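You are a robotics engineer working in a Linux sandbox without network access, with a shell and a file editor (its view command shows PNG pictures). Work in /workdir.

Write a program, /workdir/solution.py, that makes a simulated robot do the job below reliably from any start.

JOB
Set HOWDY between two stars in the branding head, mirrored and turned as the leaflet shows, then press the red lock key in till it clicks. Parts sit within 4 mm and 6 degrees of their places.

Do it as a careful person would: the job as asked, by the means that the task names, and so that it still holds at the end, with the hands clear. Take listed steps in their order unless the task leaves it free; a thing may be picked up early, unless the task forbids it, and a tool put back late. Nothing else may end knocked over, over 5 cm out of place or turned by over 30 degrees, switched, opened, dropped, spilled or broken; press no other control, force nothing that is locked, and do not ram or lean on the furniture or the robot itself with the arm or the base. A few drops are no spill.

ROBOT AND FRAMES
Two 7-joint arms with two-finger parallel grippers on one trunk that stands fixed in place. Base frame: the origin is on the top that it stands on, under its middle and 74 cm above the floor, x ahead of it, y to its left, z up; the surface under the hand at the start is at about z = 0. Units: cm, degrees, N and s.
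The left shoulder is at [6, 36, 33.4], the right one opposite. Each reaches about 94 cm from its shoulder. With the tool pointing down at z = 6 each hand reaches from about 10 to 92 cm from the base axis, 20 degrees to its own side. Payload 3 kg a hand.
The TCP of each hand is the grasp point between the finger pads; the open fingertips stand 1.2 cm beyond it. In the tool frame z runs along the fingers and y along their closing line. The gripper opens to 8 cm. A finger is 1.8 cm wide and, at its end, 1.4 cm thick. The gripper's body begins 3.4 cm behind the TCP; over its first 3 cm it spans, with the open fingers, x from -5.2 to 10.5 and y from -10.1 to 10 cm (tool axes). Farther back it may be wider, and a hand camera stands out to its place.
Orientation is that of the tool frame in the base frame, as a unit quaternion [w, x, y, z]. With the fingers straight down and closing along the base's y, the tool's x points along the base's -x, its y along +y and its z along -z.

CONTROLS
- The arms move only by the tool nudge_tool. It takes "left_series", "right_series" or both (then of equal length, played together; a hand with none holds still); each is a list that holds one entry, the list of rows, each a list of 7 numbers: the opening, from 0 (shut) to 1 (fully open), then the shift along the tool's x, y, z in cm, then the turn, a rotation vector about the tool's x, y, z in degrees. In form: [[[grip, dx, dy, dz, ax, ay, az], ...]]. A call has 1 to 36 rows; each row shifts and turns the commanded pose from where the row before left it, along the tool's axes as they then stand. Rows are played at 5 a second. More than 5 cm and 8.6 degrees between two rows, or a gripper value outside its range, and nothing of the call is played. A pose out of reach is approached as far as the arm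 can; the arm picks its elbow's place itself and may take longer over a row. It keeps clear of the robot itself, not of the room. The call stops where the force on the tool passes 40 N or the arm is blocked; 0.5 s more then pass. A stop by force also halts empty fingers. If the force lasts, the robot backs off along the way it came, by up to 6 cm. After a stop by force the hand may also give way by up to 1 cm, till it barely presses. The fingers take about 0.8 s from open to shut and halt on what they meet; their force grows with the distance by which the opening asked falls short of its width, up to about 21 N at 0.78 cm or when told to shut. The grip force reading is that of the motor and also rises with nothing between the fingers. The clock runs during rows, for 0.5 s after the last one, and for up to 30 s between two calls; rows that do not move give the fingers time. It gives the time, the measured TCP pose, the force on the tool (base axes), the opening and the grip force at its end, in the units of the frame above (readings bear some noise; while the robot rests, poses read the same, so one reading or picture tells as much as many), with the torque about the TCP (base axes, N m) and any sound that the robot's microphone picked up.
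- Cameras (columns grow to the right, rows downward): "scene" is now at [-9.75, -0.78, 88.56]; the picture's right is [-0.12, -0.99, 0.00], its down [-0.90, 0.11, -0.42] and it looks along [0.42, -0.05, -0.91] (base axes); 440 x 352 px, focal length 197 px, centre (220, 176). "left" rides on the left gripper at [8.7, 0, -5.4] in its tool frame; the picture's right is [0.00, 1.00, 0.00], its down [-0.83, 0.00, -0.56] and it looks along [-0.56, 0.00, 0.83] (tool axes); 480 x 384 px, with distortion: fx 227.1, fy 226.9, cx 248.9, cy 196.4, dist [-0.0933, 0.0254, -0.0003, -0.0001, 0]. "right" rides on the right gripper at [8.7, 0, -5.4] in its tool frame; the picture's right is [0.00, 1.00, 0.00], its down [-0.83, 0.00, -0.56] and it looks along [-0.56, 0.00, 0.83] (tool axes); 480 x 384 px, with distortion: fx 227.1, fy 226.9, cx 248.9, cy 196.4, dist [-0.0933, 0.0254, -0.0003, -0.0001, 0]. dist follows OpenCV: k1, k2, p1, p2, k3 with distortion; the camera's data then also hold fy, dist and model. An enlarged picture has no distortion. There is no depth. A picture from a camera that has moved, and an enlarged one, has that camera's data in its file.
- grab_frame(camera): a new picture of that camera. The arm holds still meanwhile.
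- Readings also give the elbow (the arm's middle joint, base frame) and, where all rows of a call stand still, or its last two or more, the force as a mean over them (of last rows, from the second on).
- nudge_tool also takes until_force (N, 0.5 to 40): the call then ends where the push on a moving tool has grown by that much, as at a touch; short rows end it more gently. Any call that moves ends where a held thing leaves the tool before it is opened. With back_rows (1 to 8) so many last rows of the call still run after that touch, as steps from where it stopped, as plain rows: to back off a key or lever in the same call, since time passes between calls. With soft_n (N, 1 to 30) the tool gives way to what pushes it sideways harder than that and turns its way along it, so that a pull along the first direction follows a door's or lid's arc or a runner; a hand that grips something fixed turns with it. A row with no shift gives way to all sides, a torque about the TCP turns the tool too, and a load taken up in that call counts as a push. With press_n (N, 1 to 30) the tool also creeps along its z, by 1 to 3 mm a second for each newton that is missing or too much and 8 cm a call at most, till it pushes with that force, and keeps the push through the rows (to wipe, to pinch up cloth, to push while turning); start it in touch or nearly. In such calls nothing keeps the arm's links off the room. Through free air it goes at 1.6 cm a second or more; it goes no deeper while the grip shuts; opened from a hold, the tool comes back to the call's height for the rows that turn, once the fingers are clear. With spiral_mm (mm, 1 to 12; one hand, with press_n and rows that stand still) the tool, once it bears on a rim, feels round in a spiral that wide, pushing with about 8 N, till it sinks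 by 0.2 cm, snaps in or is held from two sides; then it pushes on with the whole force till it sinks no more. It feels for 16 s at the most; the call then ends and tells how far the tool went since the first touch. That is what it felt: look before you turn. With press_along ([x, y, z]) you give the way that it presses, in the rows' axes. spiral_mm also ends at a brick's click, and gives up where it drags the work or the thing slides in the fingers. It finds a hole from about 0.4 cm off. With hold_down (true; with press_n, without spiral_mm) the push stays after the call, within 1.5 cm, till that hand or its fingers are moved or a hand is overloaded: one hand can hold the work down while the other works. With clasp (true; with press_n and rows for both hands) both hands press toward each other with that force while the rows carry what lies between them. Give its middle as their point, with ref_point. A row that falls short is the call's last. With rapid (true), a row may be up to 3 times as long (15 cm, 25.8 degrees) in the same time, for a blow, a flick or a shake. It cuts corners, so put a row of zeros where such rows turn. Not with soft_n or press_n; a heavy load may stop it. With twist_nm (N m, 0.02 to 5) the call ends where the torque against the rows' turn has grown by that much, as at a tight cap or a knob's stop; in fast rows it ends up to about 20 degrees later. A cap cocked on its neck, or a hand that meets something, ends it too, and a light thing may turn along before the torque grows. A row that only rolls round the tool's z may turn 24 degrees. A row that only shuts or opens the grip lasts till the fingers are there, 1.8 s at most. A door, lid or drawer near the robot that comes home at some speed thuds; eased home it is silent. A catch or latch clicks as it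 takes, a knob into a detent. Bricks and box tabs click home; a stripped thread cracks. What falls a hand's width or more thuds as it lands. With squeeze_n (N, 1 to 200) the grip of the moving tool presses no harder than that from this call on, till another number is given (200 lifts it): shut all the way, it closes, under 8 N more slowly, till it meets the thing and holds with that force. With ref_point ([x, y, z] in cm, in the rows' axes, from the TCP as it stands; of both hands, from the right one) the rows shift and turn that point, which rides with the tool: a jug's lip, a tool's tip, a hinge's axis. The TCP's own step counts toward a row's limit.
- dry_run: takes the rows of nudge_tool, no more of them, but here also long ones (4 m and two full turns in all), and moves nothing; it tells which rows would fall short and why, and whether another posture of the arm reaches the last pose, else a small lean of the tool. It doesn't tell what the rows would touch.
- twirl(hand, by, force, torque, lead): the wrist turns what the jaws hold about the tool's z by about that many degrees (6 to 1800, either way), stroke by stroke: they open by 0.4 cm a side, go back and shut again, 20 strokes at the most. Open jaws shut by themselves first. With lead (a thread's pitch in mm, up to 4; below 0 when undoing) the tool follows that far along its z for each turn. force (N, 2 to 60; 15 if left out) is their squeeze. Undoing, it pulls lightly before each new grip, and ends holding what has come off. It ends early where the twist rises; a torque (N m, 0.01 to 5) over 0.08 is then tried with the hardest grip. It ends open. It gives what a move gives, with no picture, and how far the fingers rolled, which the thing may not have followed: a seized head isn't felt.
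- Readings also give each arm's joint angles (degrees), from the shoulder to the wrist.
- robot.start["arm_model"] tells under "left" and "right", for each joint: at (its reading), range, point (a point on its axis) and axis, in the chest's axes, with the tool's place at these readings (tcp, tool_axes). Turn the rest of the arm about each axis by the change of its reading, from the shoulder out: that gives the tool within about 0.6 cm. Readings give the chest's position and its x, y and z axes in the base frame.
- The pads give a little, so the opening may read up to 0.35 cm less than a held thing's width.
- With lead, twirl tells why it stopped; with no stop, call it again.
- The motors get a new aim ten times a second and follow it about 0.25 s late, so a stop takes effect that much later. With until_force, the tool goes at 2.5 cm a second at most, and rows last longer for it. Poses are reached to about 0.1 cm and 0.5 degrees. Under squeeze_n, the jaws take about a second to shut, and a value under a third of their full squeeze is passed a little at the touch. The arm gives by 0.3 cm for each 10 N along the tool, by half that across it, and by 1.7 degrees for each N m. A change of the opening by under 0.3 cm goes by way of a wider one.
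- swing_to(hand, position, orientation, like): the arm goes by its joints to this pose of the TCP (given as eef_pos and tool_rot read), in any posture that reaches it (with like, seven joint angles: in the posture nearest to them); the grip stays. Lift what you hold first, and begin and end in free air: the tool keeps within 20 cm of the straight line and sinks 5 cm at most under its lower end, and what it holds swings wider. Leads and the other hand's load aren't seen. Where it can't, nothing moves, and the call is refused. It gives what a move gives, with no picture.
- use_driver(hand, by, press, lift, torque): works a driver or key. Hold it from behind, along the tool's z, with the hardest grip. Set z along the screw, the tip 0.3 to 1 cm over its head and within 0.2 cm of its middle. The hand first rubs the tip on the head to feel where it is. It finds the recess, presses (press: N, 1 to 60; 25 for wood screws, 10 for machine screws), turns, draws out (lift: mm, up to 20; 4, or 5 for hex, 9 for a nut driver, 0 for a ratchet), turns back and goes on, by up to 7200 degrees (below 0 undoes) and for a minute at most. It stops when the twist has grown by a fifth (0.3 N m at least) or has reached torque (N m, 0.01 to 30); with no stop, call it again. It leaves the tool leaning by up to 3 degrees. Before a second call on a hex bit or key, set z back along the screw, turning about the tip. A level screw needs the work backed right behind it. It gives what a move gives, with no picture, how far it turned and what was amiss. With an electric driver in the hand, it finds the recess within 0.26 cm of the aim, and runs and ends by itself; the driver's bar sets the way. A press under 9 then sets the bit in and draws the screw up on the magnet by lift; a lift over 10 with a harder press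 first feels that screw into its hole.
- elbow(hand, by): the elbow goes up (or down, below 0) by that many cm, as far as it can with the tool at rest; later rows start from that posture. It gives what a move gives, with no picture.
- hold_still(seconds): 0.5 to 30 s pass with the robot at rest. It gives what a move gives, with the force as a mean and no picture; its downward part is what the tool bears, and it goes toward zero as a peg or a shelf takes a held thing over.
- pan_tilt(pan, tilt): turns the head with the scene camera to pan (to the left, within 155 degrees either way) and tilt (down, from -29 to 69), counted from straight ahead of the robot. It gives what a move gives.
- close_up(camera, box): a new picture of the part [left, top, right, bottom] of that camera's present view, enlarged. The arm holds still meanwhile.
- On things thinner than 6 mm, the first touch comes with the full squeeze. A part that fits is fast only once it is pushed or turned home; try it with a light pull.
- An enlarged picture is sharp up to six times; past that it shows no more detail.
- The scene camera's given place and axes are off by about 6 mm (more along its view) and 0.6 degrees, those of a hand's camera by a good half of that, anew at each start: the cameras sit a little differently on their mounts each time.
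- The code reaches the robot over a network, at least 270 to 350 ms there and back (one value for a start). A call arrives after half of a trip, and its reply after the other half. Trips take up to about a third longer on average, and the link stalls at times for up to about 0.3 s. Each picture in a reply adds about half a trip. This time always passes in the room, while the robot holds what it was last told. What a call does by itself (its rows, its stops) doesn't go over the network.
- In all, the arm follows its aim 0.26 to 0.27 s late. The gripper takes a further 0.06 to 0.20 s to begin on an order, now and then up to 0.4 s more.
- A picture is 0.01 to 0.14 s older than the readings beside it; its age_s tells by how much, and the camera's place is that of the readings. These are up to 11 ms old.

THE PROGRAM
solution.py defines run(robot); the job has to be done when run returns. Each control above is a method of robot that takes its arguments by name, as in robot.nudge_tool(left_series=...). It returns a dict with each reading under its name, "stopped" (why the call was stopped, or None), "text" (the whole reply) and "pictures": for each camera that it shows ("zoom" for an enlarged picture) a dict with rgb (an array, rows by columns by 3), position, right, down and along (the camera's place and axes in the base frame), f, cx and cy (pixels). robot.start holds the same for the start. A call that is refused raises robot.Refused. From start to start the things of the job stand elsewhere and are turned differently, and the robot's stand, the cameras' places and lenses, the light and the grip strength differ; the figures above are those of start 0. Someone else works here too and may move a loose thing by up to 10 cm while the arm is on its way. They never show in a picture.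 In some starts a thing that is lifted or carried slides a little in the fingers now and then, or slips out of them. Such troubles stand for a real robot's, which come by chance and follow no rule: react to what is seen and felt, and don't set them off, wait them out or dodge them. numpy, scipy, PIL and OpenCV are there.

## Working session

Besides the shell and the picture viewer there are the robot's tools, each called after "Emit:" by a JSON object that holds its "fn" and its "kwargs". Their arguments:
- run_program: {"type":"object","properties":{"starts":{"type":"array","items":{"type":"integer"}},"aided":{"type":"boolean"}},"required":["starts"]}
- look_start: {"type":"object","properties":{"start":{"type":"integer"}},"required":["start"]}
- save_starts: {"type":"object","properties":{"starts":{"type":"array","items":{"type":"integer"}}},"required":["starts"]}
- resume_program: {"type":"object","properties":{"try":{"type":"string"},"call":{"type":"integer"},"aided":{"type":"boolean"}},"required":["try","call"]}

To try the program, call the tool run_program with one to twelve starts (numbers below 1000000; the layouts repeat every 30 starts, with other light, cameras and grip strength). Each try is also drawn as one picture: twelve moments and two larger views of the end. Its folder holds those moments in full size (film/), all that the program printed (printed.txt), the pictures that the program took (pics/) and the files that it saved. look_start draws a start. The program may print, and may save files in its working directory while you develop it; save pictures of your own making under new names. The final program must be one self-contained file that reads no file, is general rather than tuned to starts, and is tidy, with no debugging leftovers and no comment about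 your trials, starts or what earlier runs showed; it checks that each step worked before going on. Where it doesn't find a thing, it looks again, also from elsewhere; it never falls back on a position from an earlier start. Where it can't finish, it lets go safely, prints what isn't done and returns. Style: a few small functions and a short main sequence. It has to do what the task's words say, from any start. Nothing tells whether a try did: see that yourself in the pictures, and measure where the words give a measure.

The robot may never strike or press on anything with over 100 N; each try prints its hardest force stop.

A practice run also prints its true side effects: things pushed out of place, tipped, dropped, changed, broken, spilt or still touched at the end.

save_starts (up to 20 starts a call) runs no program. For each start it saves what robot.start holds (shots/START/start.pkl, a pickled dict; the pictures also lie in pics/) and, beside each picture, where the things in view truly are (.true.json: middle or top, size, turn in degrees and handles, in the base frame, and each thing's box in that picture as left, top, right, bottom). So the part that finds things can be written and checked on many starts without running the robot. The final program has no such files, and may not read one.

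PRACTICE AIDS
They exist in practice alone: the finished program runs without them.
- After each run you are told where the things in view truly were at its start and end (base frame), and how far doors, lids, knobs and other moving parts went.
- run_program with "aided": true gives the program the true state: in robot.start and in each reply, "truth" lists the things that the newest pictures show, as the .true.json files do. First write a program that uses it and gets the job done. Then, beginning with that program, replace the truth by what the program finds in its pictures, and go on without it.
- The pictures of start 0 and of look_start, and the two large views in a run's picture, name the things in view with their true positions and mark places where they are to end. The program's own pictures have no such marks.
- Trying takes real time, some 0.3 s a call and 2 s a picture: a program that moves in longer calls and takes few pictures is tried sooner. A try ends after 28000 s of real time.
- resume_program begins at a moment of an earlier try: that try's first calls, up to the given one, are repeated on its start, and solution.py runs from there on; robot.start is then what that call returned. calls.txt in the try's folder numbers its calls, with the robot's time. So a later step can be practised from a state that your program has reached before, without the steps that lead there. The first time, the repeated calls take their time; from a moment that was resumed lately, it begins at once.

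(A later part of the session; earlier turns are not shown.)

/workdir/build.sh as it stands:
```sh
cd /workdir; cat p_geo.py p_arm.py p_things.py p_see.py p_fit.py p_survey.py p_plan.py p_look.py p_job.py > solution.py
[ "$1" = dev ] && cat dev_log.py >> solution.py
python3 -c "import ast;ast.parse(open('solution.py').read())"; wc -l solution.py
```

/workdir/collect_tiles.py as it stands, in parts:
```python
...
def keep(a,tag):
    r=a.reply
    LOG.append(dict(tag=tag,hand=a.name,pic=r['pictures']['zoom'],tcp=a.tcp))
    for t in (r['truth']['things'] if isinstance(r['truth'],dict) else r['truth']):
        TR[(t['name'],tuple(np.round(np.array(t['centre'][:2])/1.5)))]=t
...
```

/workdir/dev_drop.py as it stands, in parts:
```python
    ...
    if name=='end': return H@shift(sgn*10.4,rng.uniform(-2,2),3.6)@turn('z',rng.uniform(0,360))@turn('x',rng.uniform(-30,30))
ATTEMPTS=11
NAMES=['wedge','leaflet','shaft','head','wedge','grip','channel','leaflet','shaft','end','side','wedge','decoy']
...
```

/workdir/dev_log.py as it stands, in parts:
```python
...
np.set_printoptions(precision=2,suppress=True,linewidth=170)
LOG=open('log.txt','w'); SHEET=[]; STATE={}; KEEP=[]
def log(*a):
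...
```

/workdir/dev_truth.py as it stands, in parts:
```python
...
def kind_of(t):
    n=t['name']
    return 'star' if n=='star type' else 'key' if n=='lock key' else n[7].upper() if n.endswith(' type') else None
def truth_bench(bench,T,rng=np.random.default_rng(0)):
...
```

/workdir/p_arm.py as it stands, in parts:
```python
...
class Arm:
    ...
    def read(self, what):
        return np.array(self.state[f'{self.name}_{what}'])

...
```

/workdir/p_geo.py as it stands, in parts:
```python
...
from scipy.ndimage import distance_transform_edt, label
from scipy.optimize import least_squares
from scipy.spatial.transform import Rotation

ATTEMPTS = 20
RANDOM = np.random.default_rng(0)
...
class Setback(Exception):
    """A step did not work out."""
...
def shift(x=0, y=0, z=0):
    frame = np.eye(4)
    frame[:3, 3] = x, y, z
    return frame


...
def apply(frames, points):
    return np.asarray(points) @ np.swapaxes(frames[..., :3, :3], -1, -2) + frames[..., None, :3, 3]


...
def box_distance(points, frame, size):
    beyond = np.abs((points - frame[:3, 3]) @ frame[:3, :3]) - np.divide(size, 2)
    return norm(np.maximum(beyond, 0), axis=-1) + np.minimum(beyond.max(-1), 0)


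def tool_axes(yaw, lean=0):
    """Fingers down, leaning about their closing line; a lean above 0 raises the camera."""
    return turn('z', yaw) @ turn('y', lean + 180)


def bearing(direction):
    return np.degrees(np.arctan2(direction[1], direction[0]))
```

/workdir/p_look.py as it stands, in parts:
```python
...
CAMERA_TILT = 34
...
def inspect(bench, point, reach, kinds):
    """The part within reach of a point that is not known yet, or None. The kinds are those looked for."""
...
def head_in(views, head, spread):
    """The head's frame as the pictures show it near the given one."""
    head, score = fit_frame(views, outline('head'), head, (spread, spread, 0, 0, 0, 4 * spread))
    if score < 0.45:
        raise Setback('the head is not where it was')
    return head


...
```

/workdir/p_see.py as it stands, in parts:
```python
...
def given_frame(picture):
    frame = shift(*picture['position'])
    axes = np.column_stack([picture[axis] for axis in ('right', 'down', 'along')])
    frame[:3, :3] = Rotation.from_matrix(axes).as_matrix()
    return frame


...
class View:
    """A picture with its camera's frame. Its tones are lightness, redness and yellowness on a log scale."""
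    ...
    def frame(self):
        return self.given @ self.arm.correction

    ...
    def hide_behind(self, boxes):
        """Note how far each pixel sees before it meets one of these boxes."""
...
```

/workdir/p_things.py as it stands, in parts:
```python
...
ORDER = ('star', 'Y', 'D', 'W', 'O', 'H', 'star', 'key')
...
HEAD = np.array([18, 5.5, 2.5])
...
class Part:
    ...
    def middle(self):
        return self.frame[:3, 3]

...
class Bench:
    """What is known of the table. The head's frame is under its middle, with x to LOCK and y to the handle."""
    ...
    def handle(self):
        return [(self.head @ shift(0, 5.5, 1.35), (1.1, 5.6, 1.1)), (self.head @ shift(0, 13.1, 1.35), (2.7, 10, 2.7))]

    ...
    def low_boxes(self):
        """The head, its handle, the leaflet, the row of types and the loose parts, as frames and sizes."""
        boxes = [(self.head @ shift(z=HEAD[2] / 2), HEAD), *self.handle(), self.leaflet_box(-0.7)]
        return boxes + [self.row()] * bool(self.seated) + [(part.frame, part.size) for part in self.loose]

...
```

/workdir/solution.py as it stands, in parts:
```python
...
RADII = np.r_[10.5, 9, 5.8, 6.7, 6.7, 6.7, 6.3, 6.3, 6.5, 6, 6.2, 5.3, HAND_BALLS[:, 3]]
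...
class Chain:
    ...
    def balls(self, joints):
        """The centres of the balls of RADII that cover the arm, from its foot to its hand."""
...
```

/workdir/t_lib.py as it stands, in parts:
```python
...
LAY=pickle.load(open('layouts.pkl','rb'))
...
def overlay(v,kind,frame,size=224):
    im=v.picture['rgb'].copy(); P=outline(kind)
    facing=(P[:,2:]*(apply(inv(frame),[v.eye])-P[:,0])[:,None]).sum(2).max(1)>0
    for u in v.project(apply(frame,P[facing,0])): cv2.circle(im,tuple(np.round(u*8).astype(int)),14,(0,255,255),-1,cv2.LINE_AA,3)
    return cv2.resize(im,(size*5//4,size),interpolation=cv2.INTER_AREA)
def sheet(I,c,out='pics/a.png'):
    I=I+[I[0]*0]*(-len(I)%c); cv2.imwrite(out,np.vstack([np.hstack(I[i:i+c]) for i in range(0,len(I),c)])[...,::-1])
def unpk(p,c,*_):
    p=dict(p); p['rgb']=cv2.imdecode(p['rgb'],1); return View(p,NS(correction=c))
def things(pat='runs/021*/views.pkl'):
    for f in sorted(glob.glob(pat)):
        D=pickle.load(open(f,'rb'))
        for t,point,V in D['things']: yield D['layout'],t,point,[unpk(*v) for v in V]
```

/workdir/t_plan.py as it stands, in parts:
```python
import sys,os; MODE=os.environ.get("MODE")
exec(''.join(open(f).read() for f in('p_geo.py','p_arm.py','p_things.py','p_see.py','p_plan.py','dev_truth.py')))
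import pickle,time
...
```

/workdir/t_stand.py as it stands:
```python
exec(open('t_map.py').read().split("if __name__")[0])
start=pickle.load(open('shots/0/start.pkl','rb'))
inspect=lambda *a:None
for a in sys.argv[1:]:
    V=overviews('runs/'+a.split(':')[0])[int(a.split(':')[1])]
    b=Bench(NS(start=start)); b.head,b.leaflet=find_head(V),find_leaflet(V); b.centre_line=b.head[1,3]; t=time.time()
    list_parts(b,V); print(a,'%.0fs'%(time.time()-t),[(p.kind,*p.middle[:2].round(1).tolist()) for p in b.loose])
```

```bash
cd /workdir; cat > t_id5.py <<'E'
exec(open('t_lib.py').read())
start=pickle.load(open('shots/0/start.pkl','rb'))
I=[]; SC=[]
_bf=best_fit
def best_fit(v,g,t=0):
    r=_bf(v,g,t); SC.append(round(float(r[1]),2)); return r
def bench_for(layout,head=None,seated=0):
    b=Bench(NS(start=start)); truth_bench(b,LAY[layout]); b.loose=[]; b.seated=list(ORDER[:seated])
    if head is not None: b.head=head
    return b
def ident(b,V,point,reach,kinds):
    global walk_round
    walk_round=lambda b,p:(v.hide_behind(b.low_boxes()) for v in V)
    SC.clear(); return inspect(b,np.array(point),reach,kinds)
def show(p): return p and (p.kind,p.middle.round(2).tolist(),p.frame[2,:3].round(1).tolist(),p.frame[:3,2].round(1).tolist())
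if sys.argv[1]=='keep':
    run=sys.argv[2]; K=pickle.load(open('runs/%s/keep.pkl'%run,'rb')); point=eval(sys.argv[3]); seated=int(sys.argv[4]); kinds=sys.argv[5].split(','); head=None; n=0
    for i,k in enumerate(K):
        if k[0]=='head_in': head=k[-1][0]
        if k[0]=='best_fit' and norm(k[3][1][:2,3]-point[:2])<1 and not(K[i+1][0]=='best_fit' and len(K[i+1][1])>=len(k[1]) and norm(K[i+1][3][1][:2,3]-point[:2])<1):
            V=[unpk(*v) for v in k[1]]; t0=time.time(); p=ident(bench_for(int(run.split('start')[1])%30,head,seated),V,point,2.2,kinds)
            print(i,len(V),show(p),SC,'%.0fs'%(time.time()-t0),flush=True)
            if p: I+=[overlay(v,p.kind,p.frame,170) for v in V[:6:2]]
            n+=1
            if n>=int(sys.argv[6]): break
else:
    sel=sys.argv[1]
    for n,(L,t,point,V) in enumerate(things('runs/024*/views.pkl')):
        tilted=t['tilt'] not in(0,90)
        if (sel=='tilt')!=tilted: continue
        k=kind_of(t); t0=time.time(); p=ident(bench_for(L),V,point,2.2,[k])
        print(n,k,t['tilt'],t['centre'],'->',p and (p.kind,(p.middle-t['centre']).round(1).tolist(),round(np.degrees(np.arccos(np.clip(p.frame[2,2],-1,1))))),SC,'%.0fs'%(time.time()-t0),flush=True)
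if I: sheet(I,6)
E
export OMP_NUM_THREADS=1; (timeout 550 python3 t_id5.py tilt > o_0.txt 2>&1 &) ; timeout 550 python3 t_id5.py keep 029_start5 "(32.85,-2.7,2)" 1 Y,star 6; cat o_0.txt
```

```text
48 8 ('Y', [32.93, -3.03, 2.33], [1.0, 0.0, 0.0], [-0.0, -1.0, 0.0]) [0.0, 0.0, 0.0, 0.0, 0.0, 0.0, 0.0, 0.74, 0.0] 33s
66 8 ('Y', [32.93, -2.9, 2.33], [1.0, -0.0, -0.0], [0.0, 1.0, -0.0]) [0.0, 0.0, 0.0, 0.0, 0.0, 0.0, 0.0, 0.72, 0.0] 31s
82 7 ('Y', [32.87, -3.0, 2.33], [-1.0, -0.0, -0.0], [-1.0, 0.0, -0.0]) [0.0, 0.0, 0.0, 0.0, 0.0, 0.0, 0.64, 0.0] 29s
94 7 ('Y', [32.93, -3.05, 2.33], [-1.0, -0.0, 0.0], [-0.0, -1.0, 0.0]) [0.0, 0.0, 0.0, 0.0, 0.0, 0.0, 0.76, 0.0] 28s
106 8 ('Y', [32.88, -2.98, 2.33], [1.0, 0.0, 0.0], [-0.0, -1.0, 0.0]) [0.0, 0.2, 0.0, 0.0, 0.0, 0.0, 0.0, 0.79, 0.0] 31s
117 8 ('Y', [32.94, -2.73, 2.33], [-1.0, 0.0, -0.0], [0.0, 1.0, -0.0]) [0.17, 0.0, 0.0, 0.0, 0.0, 0.0, 0.0, 0.77, 0.0] 31s
3 star 51 [32.1, -7.1, 3.1] -> ('star', [-0.0, -0.1, -0.0], 50) [0.29, 0.19, 0.21, 0.18, 0.0, 0.21, 0.94, 0.94] 34s
5 star 31 [39.5, -32.6, 1.5] -> ('star', [0.0, 0.0, 0.0], 31) [0.0, 0.0, 0.0, 0.0, 0.0, 0.0, 0.94, 0.97] 31s
13 H 54 [29.8, 0.6, 3.0] -> ('H', [-0.0, -0.0, 0.0], 54) [0.0, 0.0, 0.0, 0.0, 0.0, 0.14, 0.92, 0.92] 34s
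17 D 54 [29.8, 5.9, 3.0] -> ('D', [0.0, -0.0, 0.0], 53) [0.0, 0.0, 0.0, 0.2, 0.0, 0.0, 0.91, 0.91] 34s
22 star 55 [33.4, 4.8, 3.0] -> ('star', [-0.2, 0.1, 0.0], 54) [0.0, 0.0, 0.0, 0.19, 0.27, 0.25, 0.95, 0.95] 33s
```

View /workdir/pics/a.png

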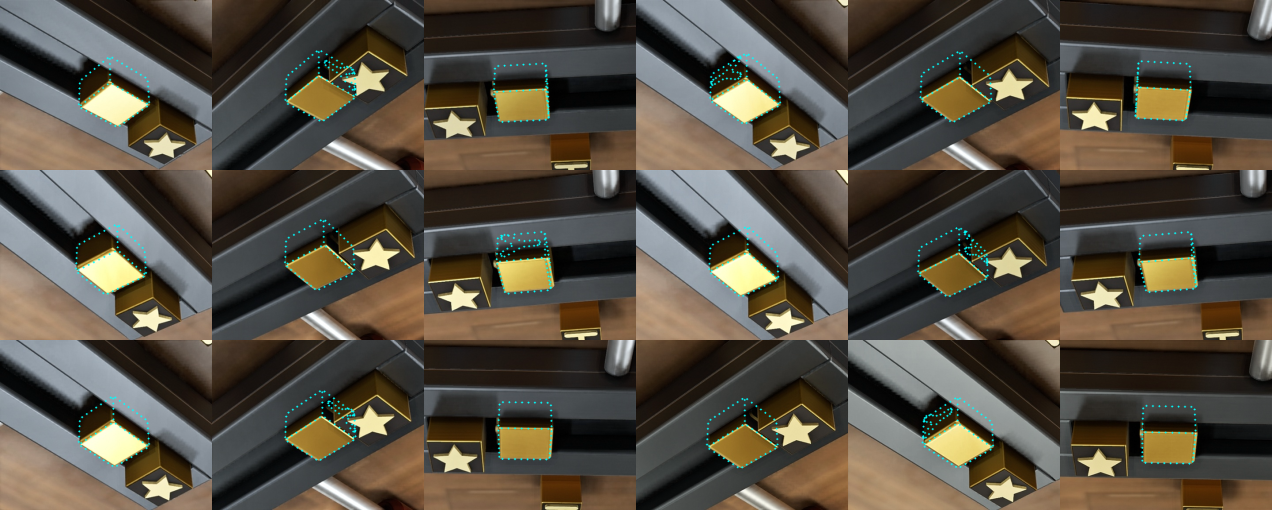

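```bash
cd /workdir; export OMP_NUM_THREADS=1; timeout 570 python3 t_id5.py level > o_1.txt 2>&1; cut -c1-170 o_1.txt; cat mk3.sh
```

```text
0 A 90 [29.4, -35.7, 1.0] -> ('A', [-0.1, -0.1, 0.0], 90) [0.0, 0.0, 0.0, 0.0, 0.0, 0.0, 0.0, 0.8, 0.0] 33s
1 L 90 [40.9, -25.7, 0.6] -> ('L', [0.1, 0.0, 0.0], 90) [0.0, 0.0, 0.0, 0.0, 0.0, 0.0, 0.95, 0.0] 29s
2 O 90 [23.2, 21.5, 1.0] -> ('O', [-0.0, 0.0, -0.1], 90) [0.0, 0.0, 0.0, 0.0, 0.0, 0.9] 10s
4 H 90 [33.3, 30.2, 1.0] -> ('H', [-0.0, -0.0, -0.0], 90) [0.0, 0.0, 0.0, 0.93] 5s
6 Y 90 [24.4, 27.3, 1.0] -> ('Y', [0.0, -0.0, -0.0], 90) [0.0, 0.0, 0.0, 0.0, 0.0, 0.86] 8s
7 W 90 [27.4, 9.6, 1.2] -> ('W', [-0.0, -0.2, -0.0], 90) [0.0, 0.0, 0.86] 4s
8 D 90 [21.5, -27.5, 0.8] -> ('D', [-0.0, -0.2, 0.0], 90) [0.0, 0.0, 0.0, 0.0, 0.0, 0.83, 0.0] 24s
9 E 90 [38.1, 29.6, 1.0] -> ('E', [-0.0, -0.0, 0.0], 90) [0.0, 0.0, 0.0, 0.0, 0.61, 0.61, 0.9, 0.0] 30s
10 key 0 [39.1, 16.7, 2.5] -> ('key', [-0.0, -0.2, 0.0], 0) [0.99] 5s
11 star 90 [28.3, 14.3, 1.1] -> ('star', [0.0, -0.1, -0.0], 90) [0.0, 0.0, 0.0, 0.0, 0.85] 5s
12 L 90 [46.7, -21.5, 0.6] -> ('L', [0.0, 0.0, 0.0], 90) [0.0, 0.0, 0.0, 0.0, 0.0, 0.93, 0.0] 20s
14 A 90 [26.0, -16.9, 1.0] -> ('A', [0.1, -0.1, 0.0], 90) [0.0, 0.0, 0.0, 0.0, 0.0, 0.0, 0.93, 0.0] 27s
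15 O 90 [30.2, 36.0, 1.0] -> ('O', [0.1, -0.1, -0.1], 90) [0.9] 2s
16 W 90 [45.4, -30.9, 1.2] -> ('W', [0.0, -0.1, -0.0], 90) [0.0, 0.0, 0.0, 0.0, 0.94] 7s
18 E 0 [40.7, -12.6, 2.0] -> ('E', [0.0, -0.1, -0.1], 0) [0.92] 1s
19 Y 90 [24.9, 29.0, 0.7] -> ('Y', [0.0, -0.1, 0.0], 90) [0.0, 0.0, 0.0, 0.0, 0.78] 7s
20 Y 90 [37.4, -15.2, 0.7] -> ('Y', [-0.1, 0.1, 0.0], 90) [0.89] 2s
21 O 90 [18.0, -7.1, 1.0] -> ('O', [-0.1, 0.1, -0.0], 90) [0.0, 0.0, 0.0, 0.9] 6s
24 star 90 [34.3, -1.6, 1.1] -> None [0.0, 0.0, 0.0, 0.0, 0.0, 0.0, 0.25, 0.0] 25s
25 L 90 [29.0, -1.5, 1.0] -> ('L', [-0.0, 0.1, 0.0], 90) [0.0, 0.0, 0.0, 0.26, 0.23, 0.23, 0.0, 0.65, 0.0] 35s
26 A 90 [38.0, -9.6, 1.0] -> ('A', [-0.0, 0.0, 0.0], 90) [0.0, 0.0, 0.0, 0.0, 0.0, 0.0, 0.91, 0.0] 29s
27 E 90 [24.1, -1.7, 1.0] -> ('E', [-0.1, 0.1, 0.0], 90) [0.0, 0.0, 0.0, 0.0, 0.0, 0.0, 0.88, 0.0] 27s
28 key 90 [18.4, -14.4, 1.0] -> ('key', [-0.1, 0.1, 0.0], 90) [1.04] 6s
29 star 90 [43.4, -27.4, 1.1] -> ('star', [0.1, 0.0, -0.0], 90) [0.96] 2s
31 L 90 [36.2, 30.2, 0.6] -> ('L', [0.1, 0.0, 0.0], 90) [0.0, 0.0, 0.0, 0.0, 0.88, 0.0] 18s
32 D 90 [24.2, -34.5, 1.0] -> ('D', [-0.0, -0.1, 0.0], 90) [0.0, 0.0, 0.0, 0.0, 0.83] 7s
33 H 90 [29.9, 9.3, 0.9] -> ('H', [0.0, -0.0, -0.0], 90) [0.0, 0.0, 0.0, 0.89] 5s
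34 E 90 [43.9, -32.7, 1.0] -> ('E', [0.1, 0.0, 0.0], 90) [0.0, 0.0, 0.0, 0.0, 0.0, 0.0, 0.0, 0.87, 0.0] 31s
37 Y 90 [24.1, -25.2, 1.0] -> ('Y', [-0.0, -0.1, 0.0], 90) [0.0, 0.0, 0.0, 0.0, 0.89] 5s
38 key 90 [34.0, -41.1, 0.7] -> ('key', [0.0, -0.0, -0.0], 90) [0.95] 5s
39 star 90 [48.9, -15.7, 1.1] -> ('star', [0.0, 0.2, -0.0], 90) [0.99] 2s
43 O 90 [24.1, 16.5, 1.0] -> ('O', [-0.0, -0.0, 0.0], 90) [0.0, 0.0, 0.0, 0.0, 0.0, 0.9] 7s
44 L 90 [54.3, -28.4, 0.6] -> ('L', [-0.0, 0.0, 0.0], 90) [0.0, 0.0, 0.0, 0.0, 0.0, 0.0, 0.89, 0.0] 22s
45 Y 90 [35.5, -25.6, 1.0] -> ('Y', [0.0, 0.1, -0.0], 90) [0.0, 0.0, 0.0, 0.91] 3s
46 E 90 [24.8, 27.6, 0.7] -> ('E', [-0.1, -0.0, -0.0], 90) [0.0, 0.0, 0.0, 0.0, 0.0, 0.0, 0.84, 0.0] 17s
47 H 90 [30.9, 31.1, 0.9] -> ('H', [-0.1, 0.1, -0.0], 90) [0.0, 0.0, 0.0, 0.87] 4s
48 key 90 [51.4, -38.1, 1.0] -> ('key', [0.0, -0.0, -0.0], 90) [1.0] 5s
49 Y 90 [39.3, -23.2, 0.7] -> ('Y', [0.1, -0.0, 0.0], 90) [1.0] 1s
50 star 90 [32.2, -0.1, 1.1] -> None [0.0, 0.0, 0.0, 0.0, 0.0, 0.0, 0.0, 0.11, 0.0] 28s
51 O 90 [47.3, -24.1, 1.0] -> ('O', [0.0, 0.1, -0.1], 90) [0.97] 1s
52 A 90 [50.7, -33.0, 1.0] -> ('A', [0.0, -0.0, 0.0], 90) [0.0, 0.0, 0.0, 0.0, 0.0, 0.89, 0.0] 22s
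53 H 90 [38.4, -44.8, 0.9] -> ('H', [-0.0, -0.0, -0.0], 90) [0.85] 1s
54 L 90 [34.0, 20.6, 0.6] -> ('L', [0.0, 0.1, 0.0], 90) [0.0, 0.0, 0.0, 0.0, 0.0, 0.0, 0.0, 0.94, 0.0] 20s
cd /workdir; cat p_geo.py p_arm.py p_things.py p_see.py p_fit.py p_survey.py p_plan.py p_look.py p_job.py $1 > solution.py
```

```bash
cd /workdir; cat > t_x.py <<'E'
exec(open('t_id5.py').read().split("if sys.argv[1]=='keep'")[0])
for n,(L,t,point,V) in enumerate(things('runs/024*/views.pkl')):
    if n in(24,25,50):
        b=bench_for(L); print(n,L,t['centre'],b.head[:2,3],bearing(b.head[:,0]),apply(inv(b.head),[t['centre']]),point)
        for v in V[:6]:
            v.hide_behind(b.low_boxes()); im=v.picture['rgb'].copy(); im[v.depth<900]=im[v.depth<900]*0.6+(0,0,100); I.append(cv2.resize(im,(240,192)))
sheet(I,6)
E
python3 t_x.py
```

```text
24 0 [34.3, -1.6, 1.1] [32. -2.] -89.99999999999999 [[-0.4  2.3  1.1]] [33.63 -2.26  1.4 ]
25 0 [29.0, -1.5, 1.0] [32. -2.] -89.99999999999999 [[-0.5 -3.   1. ]] [29.16 -1.48  1.4 ]
50 0 [32.2, -0.1, 1.1] [32. -2.] -89.99999999999999 [[-1.9  0.2  1.1]] [31.75 -0.72  1.4 ]
```

View /workdir/pics/a.png

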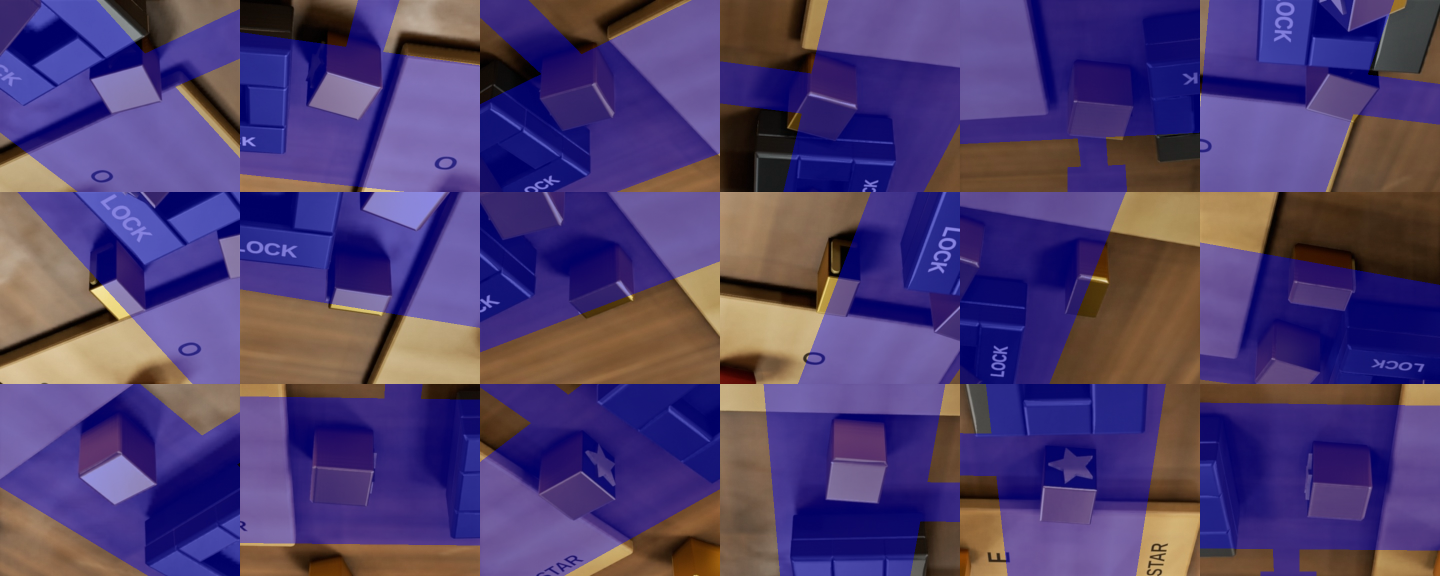

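```bash
cd /workdir; sed -i "s/yield D\['layout'\],t,point/yield int(f.split('start')[1].split('\/')[0])%30,t,point/" t_lib.py; cat > t_x.py <<'E'
exec(open('t_id5.py').read().split("if sys.argv[1]=='keep'")[0])
for n,(L,t,point,V) in enumerate(things('runs/024*/views.pkl')):
    b=bench_for(L); d=box_distance(np.array(t['centre'])*(1,1,0),b.head,HEAD); h=min(box_distance(np.array(t['centre']),*x) for x in b.handle())
    if (min(d,h)<4 or n>54) and n%2==int(sys.argv[1]):
        p=ident(b,V,point,2.2,[kind_of(t)]); print(n,L,'%.1f'%min(d,h),kind_of(t),t['tilt'],t['centre'],'->',p and (p.kind,(p.middle-t['centre']).round(1).tolist(),round(np.degrees(np.arccos(np.clip(p.frame[2,2],-1,1))))),SC,flush=True)
E
export OMP_NUM_THREADS=1; python3 t_x.py 0 > o_0.txt & python3 t_x.py 1 > o_1.txt; wait; cat o_0.txt o_1.txt
```

```text
22 19 -1.2 star 55 [33.4, 4.8, 3.0] -> ('star', [-0.2, 0.1, 0.0], 54) [0.0, 0.0, 0.0, 0.0, 0.2, 0.22, 0.94, 0.94]
24 19 1.9 star 90 [34.3, -1.6, 1.1] -> ('star', [-0.0, 0.1, -0.0], 90) [0.0, 0.0, 0.0, 0.0, 0.0, 0.0, 0.88, 0.0]
30 2 -1.2 O 44 [34.1, -16.0, 3.1] -> ('O', [0.1, 0.0, -0.0], 45) [0.0, 0.0, 0.0, 0.0, 0.0, 0.0, 0.0, 0.98, 0.97]
36 2 1.8 W 26 [37.6, -20.6, 1.9] -> ('W', [-0.0, -0.1, 0.1], 25) [0.26, 0.27, 0.28, 0.32, 0.0, 0.0, 0.0, 0.97, 0.97]
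40 5 -1.2 A 52 [33.2, 4.5, 3.1] -> ('A', [-0.1, 0.0, -0.0], 52) [0.0, 0.0, 0.0, 0.0, 0.0, 0.0, 0.95, 0.0]
42 5 -1.2 star 50 [32.8, -4.7, 3.1] -> ('star', [-0.0, 0.1, -0.0], 50) [0.0, 0.0, 0.0, 0.27, 0.23, 0.21, 0.97, 0.97]
56 7 -1.2 E 56 [33.4, -15.7, 2.7] -> ('E', [0.0, -0.0, 0.1], 55) [0.25, 0.0, 0.21, 0.18, 0.17, 0.14, 0.9, 0.0]
58 7 12.8 key 99 [24.8, 7.5, 0.9] -> ('key', [-0.0, 0.0, 0.0], 99) [0.58, 0.53, 0.53, 0.5, 0.46, 0.49, 0.94, 0.0]
3 0 -1.2 star 51 [32.1, -7.1, 3.1] -> ('star', [-0.0, -0.1, -0.0], 50) [0.29, 0.19, 0.21, 0.18, 0.0, 0.21, 0.94, 0.94]
7 0 3.2 W 90 [27.4, 9.6, 1.2] -> ('W', [-0.0, -0.2, -0.0], 90) [0.0, 0.0, 0.86]
11 11 2.3 star 90 [28.3, 14.3, 1.1] -> ('star', [0.0, -0.1, -0.0], 90) [0.0, 0.0, 0.0, 0.0, 0.9]
13 11 -1.2 H 54 [29.8, 0.6, 3.0] -> ('H', [-0.0, -0.0, 0.0], 54) [0.28, 0.32, 0.0, 0.0, 0.0, 0.13, 0.91, 0.91]
17 11 -1.2 D 54 [29.8, 5.9, 3.0] -> ('D', [0.0, -0.0, 0.0], 53) [0.0, 0.0, 0.0, 0.19, 0.0, 0.0, 0.91, 0.91]
23 19 -1.2 D 55 [32.7, 12.5, 3.0] -> ('D', [0.0, 0.0, 0.0], 54) [0.0, 0.0, 0.0, 0.0, 0.0, 0.0, 0.0, 0.93, 0.93]
25 19 2.5 L 90 [29.0, -1.5, 1.0] -> ('L', [-0.0, 0.1, 0.0], 90) [0.0, 0.0, 0.18, 0.0, 0.0, 0.0, 0.0, 0.91, 0.0]
35 2 1.5 A 23 [30.6, -20.6, 1.9] -> ('A', [0.0, -0.1, 0.0], 23) [0.42, 0.39, 0.34, 0.31, 0.4, 0.36, 0.96, 0.96]
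49 7 3.3 Y 90 [39.3, -23.2, 0.7] -> ('Y', [0.1, -0.0, 0.0], 90) [1.0]
55 7 11.7 D 90 [31.3, -33.9, 0.8] -> ('D', [-0.0, -0.0, 0.0], 90) [0.0, 0.0, 0.0, 0.0, 0.0, 0.0, 0.81, 0.0]
57 7 17.5 W 90 [43.7, 11.4, 1.2] -> ('W', [0.0, -0.1, -0.0], 90) [0.9]
```

```bash
cd /workdir; python3 - <<'E'
import re
files='p_geo.py p_arm.py p_things.py p_see.py p_fit.py p_survey.py p_plan.py p_look.py p_job.py'.split()
for k,f in enumerate(files):
    s=open(f).read().strip('\n')+'\n'
    open(f,'w').write(s if k==0 else '\n\n'+s)
E
sh build.sh; awk 'length>120{print FILENAME": "FNR": "length": "$0}' p_*.py; python3 - <<'E'
import ast,re,collections
s=open('/workdir/solution.py').read(); t=ast.parse(s)
names=[]
for n in ast.walk(t):
    if isinstance(n,(ast.FunctionDef,ast.ClassDef)): names.append(n.name)
    if isinstance(n,ast.Name) and isinstance(n.ctx,ast.Store): names.append(n.id)
    if isinstance(n,ast.Attribute) and isinstance(n.ctx,ast.Store): names.append(n.attr)
    if isinstance(n,ast.alias): names.append(n.asname or n.name)
for n in sorted(set(names)):
    if len(re.findall(r'\b'+n+r'\b',s))<2: print('once',n)
print(re.findall(r'\n{4,}',s).__len__())
for n in ast.walk(t):
    if isinstance(n,ast.FunctionDef) and n.end_lineno-n.lineno>20: print(n.name,n.end_lineno-n.lineno)
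E
grep -n "picture\b" solution.py | grep self.picture
```

```text
1402 solution.py
p_look.py: 13: 124:         gaps += [norm(lines - ball, axis=2) - radius for ball, radius in zip(arm.chain.balls(arm.home[None])[0, :6], RADII)]
p_look.py: 21: 122:         tools = np.array([shift(*point) @ tool_axes(yaw, CAMERA_TILT - tilt) @ shift(*-apply(arm.mount, [(0, 0, far)])[0])
once least_squares
0
set_next 22
route 21
486:        self.picture, self.arm, self.given, self.focal = picture, arm, given_frame(picture), picture['f']
```

```bash
cd /workdir; python3 - <<'E'
def sub(f,a,b):
    s=open(f).read(); assert s.count(a)==1,(f,a,s.count(a)); open(f,'w').write(s.replace(a,b))
sub('p_geo.py',"from scipy.optimize import least_squares\n","")
sub('p_geo.py',"ATTEMPTS = 20","ATTEMPTS = 30")
sub('p_see.py',"self.picture, self.arm, self.given, self.focal = picture, arm, given_frame(picture), picture['f']","self.arm, self.given, self.focal = arm, given_frame(picture), picture['f']")
sub('p_look.py',"""        gaps += [norm(lines - ball, axis=2) - radius for ball, radius in zip(arm.chain.balls(arm.home[None])[0, :6], RADII)]
""","""        foot = zip(arm.chain.balls(arm.home[None])[0, :6], RADII)
        gaps += [norm(lines - ball, axis=2) - radius for ball, radius in foot]
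""")
sub('p_look.py',"""        tools = np.array([shift(*point) @ tool_axes(yaw, CAMERA_TILT - tilt) @ shift(*-apply(arm.mount, [(0, 0, far)])[0])
                          for yaw, far in choices])
""","""        tools = np.array([shift(*point) @ tool_axes(yaw, CAMERA_TILT - tilt) @ shift(*-arm.mount[:3] @ (0, 0, far, 1))
                          for yaw, far in choices])
""")
sub('p_look.py',"""    if score < 0.45:
        raise Setback('the head is not where it was')""","""    if not views or score < 0.45:
        raise Setback('the head is not where it was')""")
patch='''
_vi=View.__init__
def _vinit(s,p,a): _vi(s,p,a); s.picture=p
View.__init__=_vinit
'''
sub('dev_log.py',"LOG=open(",patch+"LOG=open(")
open('dev_truth.py','a').write(patch)
sub('dev_drop.py',"ATTEMPTS=11","ATTEMPTS=16")
E
sh build.sh dev; cat dev_drop.py >> solution.py; awk 'length>120' p_*.py; python3 t_stand.py 029_start27:1
```

```text
1478 solution.py
029_start27:1 10s [('W', 22.6, -14.9), ('H', 21.2, 2.3), ('star', 21.6, 38.8), ('O', 51.3, -28.9), ('D', 45.4, 28.7), ('L', 24.7, 33.9), ('Y', 22.1, 10.3), ('A', 32.3, 38.5), ('E', 31.4, 28.2)]
```

Emit:
{"fn": "run_program", "kwargs": {"starts": [5,27,29,3,12,16,22,26,28,9,15,24], "aided": true}}

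```text
start 5: the program ran to its end; ended at 1883 s after 801 calls; force stops 0; side effects: none; picture: runs/030_start5/film.png
truly, at the start (base frame, cm): branding head middle [25.5, 0.9, 1.4], turned 88.0 degrees; letter d type middle [51.7, -10.1, 1.2], turned 110.0 degrees; letter w type middle [48.0, 6.8, 1.2], turned -80.0 degrees; letter o type middle [42.0, -34.1, 2.0], turned 30.0 degrees; letter h type middle [39.5, -1.3, 1.2], turned -2.0 degrees; lock key middle [41.8, -20.2, 2.5], turned 153.0 degrees; howdy hat brand leaflet middle [64.9, -1.8, 13.3], turned -89.0 degrees; type board middle [45.2, -27.0, 0.4], turned -90.0 degrees; type board middle [34.0, 20.5, 0.4], turned -90.0 degrees
truly, at the end (base frame, cm): branding head middle [25.5, 0.9, 1.4], turned 88.0 degrees; star type middle [33.2, 5.6, 2.8], turned 88.0 degrees; letter d type middle [33.0, -2.4, 2.8], turned 88.0 degrees; letter w type middle [33.0, -0.4, 2.8], turned 88.0 degrees; letter o type middle [33.1, 1.7, 2.8], turned 88.0 degrees; letter h type middle [33.1, 3.6, 2.8], turned 88.0 degrees; lock key middle [33.3, 7.4, 3.3], turned -92.0 degrees
DROP grip star [21.86 -1.43  3.6 ]
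Looking again, since dev drop
DROP channel Y [32.95 -2.05  5.2 ]
Looking again, since dev drop
Looking again, since the Y is not where it was
Done: the row is set and the key has clicked.
real 3012 s, sim 1883 s

start 27: the program ran to its end; ended at 1632 s after 710 calls; force stops 0; side effects: none; picture: runs/030_start27/film.png
truly, at the start (base frame, cm): branding head middle [39.6, 9.9, 1.4], turned -95.0 degrees; letter d type middle [45.1, 28.7, 1.2], turned 141.0 degrees; letter o type middle [51.4, -29.0, 1.2], turned 141.0 degrees; howdy hat brand leaflet middle [63.7, 15.6, 13.3], turned -86.0 degrees; type board middle [27.9, 33.5, 0.4], turned -95.0 degrees; type board middle [29.2, -11.5, 0.4], turned -99.0 degrees
truly, at the end (base frame, cm): branding head middle [39.6, 9.9, 1.4], turned -95.0 degrees; letter d type middle [32.2, 13.6, 2.8], turned -95.0 degrees; letter w type middle [32.1, 11.6, 2.8], turned -95.0 degrees; letter o type middle [31.9, 9.5, 2.8], turned 85.0 degrees; letter h type middle [31.7, 7.7, 2.8], turned -95.0 degrees; star type middle [31.6, 5.7, 2.8], turned -95.0 degrees; lock key middle [31.4, 3.8, 3.3], turned -95.0 degrees
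DROP wedge star [32.09 16.56  4.9 ]
Looking again, since dev drop
Looking again, since the right arm does not see the star where it was
Looking again, since the left arm found no free way
Done: the row is set and the key has clicked.
real 2505 s, sim 1631 s

start 29: the program ran to its end; ended at 2407 s after 1052 calls; force stops 0; side effects: none; picture: runs/030_start29/film.png
truly, at the start (base frame, cm): branding head middle [40.5, -3.1, 1.4], turned -85.0 degrees; star type middle [25.6, -7.9, 1.2], turned 166.0 degrees; letter d type middle [21.1, 27.1, 2.0], turned 11.0 degrees; letter w type middle [19.0, -24.4, 2.0], turned 96.0 degrees; letter o type middle [39.9, -17.0, 1.2], turned 61.0 degrees; star type middle [38.7, 21.8, 1.2], turned 44.0 degrees; howdy hat brand leaflet middle [64.8, -4.8, 13.3], turned -93.0 degrees; letter a type middle [30.2, 25.9, 2.0], turned -95.0 degrees; type board middle [26.1, 21.1, 0.4], turned -95.0 degrees
truly, at the end (base frame, cm): branding head middle [40.5, -3.1, 1.4], turned -85.0 degrees; star type middle [33.3, -8.6, 2.8], turned -85.0 degrees; letter d type middle [32.7, -0.6, 2.8], turned -85.0 degrees; letter w type middle [32.9, -2.6, 2.8], turned -85.0 degrees; letter o type middle [33.1, -4.8, 2.8], turned 95.0 degrees; letter h type middle [33.2, -6.6, 2.8], turned -85.0 degrees; star type middle [32.4, 2.7, 2.8], turned -85.0 degrees; lock key middle [33.5, -10.5, 3.3], turned 95.0 degrees; bead board middle [34.0, 94.0, 0.8], turned -90.0 degrees
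DROP leaflet O [55.01  4.9   3.2 ]
Looking again, since dev drop
Looking again, since the left arm stopped (left hand): the held thing left the tool; the commanded pose is now the measured one
Looking again, since the left arm stopped (left hand): the held thing left the tool; the commanded pose is now the measured one
Looking again, since the part slipped out of the fingers
DROP shaft star [38.13 -1.42  3.4 ]
Looking again, since dev drop
Done: the row is set and the key has clicked.
real 3454 s, sim 2407 s

start 3: the program ran to its end; ended at 1935 s after 866 calls; force stops 0; side effects: none; picture: runs/030_start3/film.png
truly, at the start (base frame, cm): branding head middle [39.0, 15.3, 1.4], turned -89.0 degrees; star type middle [47.9, 32.2, 1.2], turned 133.0 degrees; letter e type middle [37.6, 35.3, 2.0], turned -90.0 degrees; howdy hat brand leaflet middle [62.9, 23.1, 13.3], turned -93.0 degrees; letter a type middle [37.6, 45.7, 2.0], turned -90.0 degrees; letter l type middle [30.4, 40.5, 2.0], turned -90.0 degrees; type board middle [34.0, 40.5, 0.4], turned -90.0 degrees; type board middle [30.8, -8.9, 0.4], turned -106.0 degrees
truly, at the end (base frame, cm): branding head middle [39.5, 21.5, 1.4], turned -89.0 degrees; star type middle [31.9, 16.5, 2.8], turned -89.0 degrees; letter w type middle [31.8, 22.4, 2.8], turned -89.0 degrees; letter o type middle [31.9, 20.3, 2.8], turned 91.0 degrees; letter h type middle [31.9, 18.5, 2.8], turned -89.0 degrees; lock key middle [32.0, 14.6, 3.3], turned 91.0 degrees
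Looking again, since the left camera did not see the head where it was expected
DROP side star [28.04 15.88  3.6 ]
Looking again, since dev drop
Looking again, since the left arm stopped short
DROP decoy W [39.   32.84  3.58]
Looking again, since dev drop
Done: the row is set and the key has clicked.
real 2776 s, sim 1934 s

start 12: the program ran to its end; ended at 1971 s after 867 calls; force stops 0; side effects: none; picture: runs/030_start12/film.png
truly, at the start (base frame, cm): branding head middle [40.4, 5.3, 1.4], turned -94.0 degrees; letter w type middle [45.5, -26.8, 1.2], turned 57.0 degrees; star type middle [44.9, 24.0, 1.2], turned -155.0 degrees; letter e type middle [37.6, 25.3, 2.0], turned -90.0 degrees; howdy hat brand leaflet middle [65.0, 6.6, 13.3], turned -86.0 degrees; letter a type middle [37.6, 35.7, 2.0], turned -90.0 degrees; type board middle [34.0, 30.5, 0.4], turned -90.0 degrees; type board middle [34.0, -14.5, 0.4], turned -90.0 degrees
truly, at the end (base frame, cm): branding head middle [40.4, 5.3, 1.4], turned -95.0 degrees; star type middle [32.4, 1.1, 2.8], turned -95.0 degrees; letter d type middle [33.1, 9.0, 2.8], turned -95.0 degrees; letter w type middle [32.9, 7.0, 2.8], turned -95.0 degrees; letter o type middle [32.7, 4.9, 2.8], turned -95.0 degrees; letter h type middle [32.6, 3.1, 2.8], turned 85.0 degrees; star type middle [33.3, 12.3, 2.8], turned -95.0 degrees; lock key middle [32.3, -0.8, 3.3], turned -95.0 degrees
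DROP leaflet star [ 55.64 -13.02   3.2 ]
Looking again, since dev drop
DROP shaft O [38.5   3.58  3.4 ]
Looking again, since dev drop
DROP head star [34.01  1.07  7.  ]
Looking again, since dev drop
Done: the row is set and the key has clicked.
real 2789 s, sim 1971 s

start 16: the program ran to its end; ended at 2351 s after 1046 calls; force stops 0; side effects: none; picture: runs/030_start16/film.png
truly, at the start (base frame, cm): branding head middle [39.6, 8.0, 1.4], turned -90.0 degrees; letter o type middle [45.9, -15.2, 2.0], turned -32.0 degrees; letter h type middle [41.4, 34.0, 2.0], turned -103.0 degrees; howdy hat brand leaflet middle [63.2, -4.4, 13.3], turned -96.0 degrees; letter a type middle [37.6, 36.6, 2.0], turned -68.0 degrees; type board middle [40.2, -14.7, 0.4], turned -84.0 degrees; letter e type middle [41.5, 27.0, 2.0], turned -68.0 degrees; type board middle [36.2, 30.4, 0.4], turned -68.0 degrees; bead board middle [34.0, 64.0, 0.8], turned -90.0 degrees; sample hat pin middle [51.5, 75.5, 11.5], turned -90.0 degrees
truly, at the end (base frame, cm): branding head middle [39.6, 8.0, 1.4], turned -90.0 degrees; star type middle [32.0, 3.2, 2.8], turned -90.0 degrees; letter d type middle [32.0, 11.1, 2.8], turned -90.0 degrees; letter w type middle [32.0, 9.1, 2.8], turned -90.0 degrees; letter o type middle [32.0, 7.0, 2.8], turned 90.0 degrees; letter h type middle [32.0, 5.1, 2.8], turned 90.0 degrees; lock key middle [32.0, 1.2, 3.3], turned 90.0 degrees
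DROP shaft star [37.55  6.26  3.4 ]
Looking again, since dev drop
Looking again, since the left arm found no free way
Looking again, since the right arm does not see the Y where it was
DROP end Y [30.25 -2.36  3.6 ]
Looking again, since dev drop
DROP side H [28.12  2.32  3.6 ]
Looking again, since dev drop
Looking again, since the right arm stopped short
Done: the row is set and the key has clicked.
real 3370 s, sim 2350 s

start 22: the program ran to its end; ended at 2981 s after 1216 calls; force stops 0; side effects: none; picture: runs/030_start22/film.png
truly, at the start (base frame, cm): branding head middle [40.1, -1.2, 1.4], turned -90.0 degrees; letter w type middle [36.0, -12.2, 1.0], turned 6.0 degrees; letter o type middle [47.2, -27.0, 1.2], turned -54.0 degrees; star type middle [51.0, 25.7, 1.2], turned 109.0 degrees; lock key middle [30.7, -22.9, 2.5], turned -99.0 degrees; howdy hat brand leaflet middle [63.1, -1.9, 13.3], turned -93.0 degrees; type board middle [34.3, -23.4, 0.4], turned -99.0 degrees; type board middle [34.0, 20.5, 0.4], turned -90.0 degrees
truly, at the end (base frame, cm): branding head middle [40.1, -1.1, 1.4], turned -90.0 degrees; star type middle [32.4, -6.0, 2.8], turned -90.0 degrees; letter d type middle [32.5, 2.0, 2.8], turned -90.0 degrees; letter w type middle [32.5, 0.0, 2.8], turned -90.0 degrees; letter o type middle [32.5, -2.2, 2.8], turned 90.0 degrees; letter h type middle [32.5, -4.0, 2.8], turned 90.0 degrees; star type middle [32.5, 5.3, 2.8], turned -90.0 degrees; lock key middle [32.5, -7.9, 3.3], turned -90.0 degrees; bead board middle [34.0, 94.0, 0.8], turned -90.0 degrees
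DROP leaflet star [54.    7.54  3.2 ]
Looking again, since dev drop
DROP shaft D [38.76  0.75  3.4 ]
Looking again, since dev drop
DROP head W [31.5  -2.52  7.  ]
Looking again, since dev drop
Looking again, since the right arm found no free way
Looking again, since the right arm found no free way
Done: the row is set and the key has clicked.
real 4099 s, sim 2981 s

start 26: the program ran to its end; ended at 1860 s after 819 calls; force stops 0; side effects: none; picture: runs/030_start26/film.png
truly, at the start (base frame, cm): branding head middle [39.2, 9.4, 1.4], turned -91.0 degrees; letter d type middle [49.9, 36.0, 0.8], turned 173.0 degrees; howdy hat brand leaflet middle [62.1, -4.1, 13.3], turned -91.0 degrees; letter a type middle [44.3, 38.2, 2.0], turned -89.0 degrees; letter e type middle [44.5, 27.8, 2.0], turned -89.0 degrees; letter l type middle [37.2, 32.8, 2.0], turned -89.0 degrees; type board middle [40.8, 32.9, 0.4], turned -89.0 degrees; red round bead middle [37.0, 61.2, 1.9], turned -90.0 degrees; teal barrel bead middle [37.0, 66.8, 2.0], turned -90.0 degrees
truly, at the end (base frame, cm): branding head middle [39.2, 9.4, 1.4], turned -91.0 degrees; letter d type middle [31.7, 12.6, 2.8], turned -91.0 degrees; letter w type middle [31.6, 10.6, 2.8], turned -91.0 degrees; letter o type middle [31.6, 8.5, 2.8], turned 89.0 degrees; letter h type middle [31.5, 6.7, 2.8], turned 89.0 degrees; star type middle [31.5, 4.7, 2.8], turned -91.0 degrees; lock key middle [31.4, 2.8, 3.3], turned -91.0 degrees
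DROP leaflet star [51.6   6.17  3.2 ]
Looking again, since dev drop
DROP shaft W [37.81  7.4   3.4 ]
Looking again, since dev drop
DROP head star [32.74  4.01  7.  ]
Looking again, since dev drop
Done: the row is set and the key has clicked.
real 2534 s, sim 1860 s

start 28: the program ran to its end; ended at 6452 s after 2385 calls; force stops 0; side effects: none; picture: runs/030_start28/film.png
truly, at the start (base frame, cm): branding head middle [39.6, 3.0, 1.3], turned -90.0 degrees; letter d type middle [45.4, 22.2, 1.2], turned -96.0 degrees; letter w type middle [41.3, -30.2, 1.2], turned 162.0 degrees; letter h type middle [43.3, 16.1, 1.2], turned 70.0 degrees; howdy hat brand leaflet middle [65.3, 9.5, 13.3], turned -87.0 degrees; type board middle [33.7, 24.3, 0.4], turned -87.0 degrees
truly, at the end (base frame, cm): branding head middle [39.6, 3.0, 1.3], turned -90.0 degrees; star type middle [15.9, -29.5, 1.1], turned -22.0 degrees; letter y type middle [17.9, -22.2, 2.0], turned 135.0 degrees; letter d type middle [45.4, 22.2, 1.2], turned -96.0 degrees; letter w type middle [41.3, -30.2, 1.2], turned 162.0 degrees; letter h type middle [43.3, 16.1, 1.2], turned 70.0 degrees
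Looking again, since the left arm stopped short
Looking again, since the left arm found no free way
Looking again, since the left arm stopped short
Looking again, since no arm can reach the star
Looking again, since no arm can reach the star
Looking again, since no arm can reach the star
Looking again, since no arm can reach the star
Looking again, since no arm can reach the star
Looking again, since no arm can reach the star
Looking again, since no arm can reach the star
Looking again, since no arm can reach the star
Looking again, since no arm can reach the star
Looking again, since no arm can reach the star
Looking again, since no arm can reach the star
Looking again, since no arm can reach the star
Looking again, since no arm can reach the star
Not done: set the star, set the Y, set the D, set the W, set the O, set the H, set the star, set the key, press the key home.
real 7116 s, sim 6451 s

start 9: the program ran to its end; ended at 3326 s after 1452 calls; force stops 1, the hardest at 40 N; side effects: none; picture: runs/030_start9/film.png
truly, at the start (base frame, cm): branding head middle [38.7, 0.0, 1.4], turned -87.0 degrees; letter y type middle [47.6, -17.1, 1.2], turned -3.0 degrees; letter w type middle [40.5, -23.0, 2.0], turned 100.0 degrees; letter h type middle [45.0, 14.0, 1.2], turned -74.0 degrees; howdy hat brand leaflet middle [63.6, -1.9, 13.3], turned -96.0 degrees; letter e type middle [37.6, 15.3, 2.0], turned -90.0 degrees; letter a type middle [37.6, 25.7, 2.0], turned -90.0 degrees; type board middle [34.0, 20.5, 0.4], turned -90.0 degrees; type board middle [33.5, -29.3, 0.4], turned -93.0 degrees
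truly, at the end (base frame, cm): branding head middle [38.7, 0.0, 1.4], turned -87.0 degrees; letter y type middle [30.9, 4.3, 2.8], turned -87.0 degrees; letter d type middle [30.9, 2.8, 2.8], turned -87.0 degrees; letter w type middle [31.0, 0.8, 2.8], turned -87.0 degrees; letter o type middle [31.1, -1.4, 2.8], turned 93.0 degrees; letter h type middle [31.2, -3.2, 2.8], turned -87.0 degrees; star type middle [31.3, -5.2, 2.8], turned -87.0 degrees; lock key middle [31.4, -7.1, 3.3], turned 93.0 degrees; bead board middle [34.0, 94.0, 0.8], turned -90.0 degrees
Looking again, since the left arm does not see the Y where it was
Looking again, since the part slipped out of the fingers
DROP grip W [43.96  2.88  3.6 ]
Looking again, since dev drop
Looking again, since the part slipped out of the fingers
Looking again, since the part slipped out of the fingers
Looking again, since the part slipped out of the fingers
DROP channel star [31.32 -6.32  5.2 ]
Looking again, since dev drop
Looking again, since the fingers did not close on the star as they should
Looking again, since the fingers did not close on the star as they should
Done: the row is set and the key has clicked.
real 4306 s, sim 3326 s

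start 15: the program ran to its end; ended at 2341 s after 992 calls; force stops 0; side effects: none; picture: runs/030_start15/film.png
truly, at the start (base frame, cm): branding head middle [39.1, 10.5, 1.4], turned -95.0 degrees; letter d type middle [43.8, 29.2, 1.0], turned 84.0 degrees; letter h type middle [50.3, 25.5, 1.2], turned -164.0 degrees; letter a type middle [37.6, 35.7, 2.0], turned -90.0 degrees; letter e type middle [37.6, 25.3, 2.0], turned -90.0 degrees; howdy hat brand leaflet middle [64.1, 9.8, 13.3], turned -89.0 degrees; type board middle [34.0, 30.5, 0.4], turned -90.0 degrees; type board middle [38.7, -17.8, 0.4], turned -105.0 degrees; red round bead middle [37.0, 61.2, 1.9], turned -90.0 degrees
truly, at the end (base frame, cm): branding head middle [39.1, 10.5, 1.4], turned -95.0 degrees; star type middle [31.1, 6.4, 2.8], turned -95.0 degrees; letter d type middle [31.8, 14.3, 2.8], turned -95.0 degrees; letter w type middle [31.6, 12.3, 2.8], turned -95.0 degrees; letter o type middle [31.4, 10.1, 2.8], turned 85.0 degrees; letter h type middle [31.2, 8.3, 2.8], turned -95.0 degrees; lock key middle [30.9, 4.4, 3.3], turned 85.0 degrees
DROP wedge star [32.48 17.05  4.9 ]
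Looking again, since dev drop
DROP grip O [41.31  7.66  3.6 ]
Looking again, since dev drop
DROP channel key [30.96  5.27  5.2 ]
Looking again, since dev drop
Looking again, since the key was not found
Done: the row is set and the key has clicked.
real 3591 s, sim 2340 s

start 24: the program ran to its end; ended at 2232 s after 974 calls; force stops 0; side effects: none; picture: runs/030_start24/film.png
truly, at the start (base frame, cm): branding head middle [39.4, 3.0, 1.4], turned -94.0 degrees; letter y type middle [46.1, -21.0, 1.2], turned -175.0 degrees; letter w type middle [36.6, -14.7, 1.0], turned 124.0 degrees; letter h type middle [44.7, 18.0, 1.2], turned -167.0 degrees; howdy hat brand leaflet middle [63.4, 8.1, 13.3], turned -95.0 degrees; type board middle [28.1, -22.4, 0.4], turned -80.0 degrees; type board middle [30.6, 24.8, 0.4], turned -100.0 degrees
truly, at the end (base frame, cm): branding head middle [39.4, 3.0, 1.4], turned -94.0 degrees; star type middle [31.4, -1.2, 2.8], turned -95.0 degrees; letter y type middle [32.2, 8.2, 2.8], turned -94.0 degrees; letter w type middle [31.9, 4.7, 2.8], turned -94.0 degrees; letter o type middle [31.7, 2.5, 2.8], turned -94.0 degrees; letter h type middle [31.6, 0.7, 2.8], turned 86.0 degrees; lock key middle [31.3, -3.2, 3.3], turned 87.0 degrees
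Looking again, since the part slipped out of the fingers
DROP head star [32.86  2.6   7.  ]
Looking again, since dev drop
Looking again, since the part slipped out of the fingers
Looking again, since the right arm does not see the H where it was
DROP wedge star [31.14 -1.43  4.9 ]
Looking again, since dev drop
DROP grip key [43.66  5.31  3.6 ]
Looking again, since dev drop
Done: the row is set and the key has clicked.
real 3372 s, sim 2232 s
```

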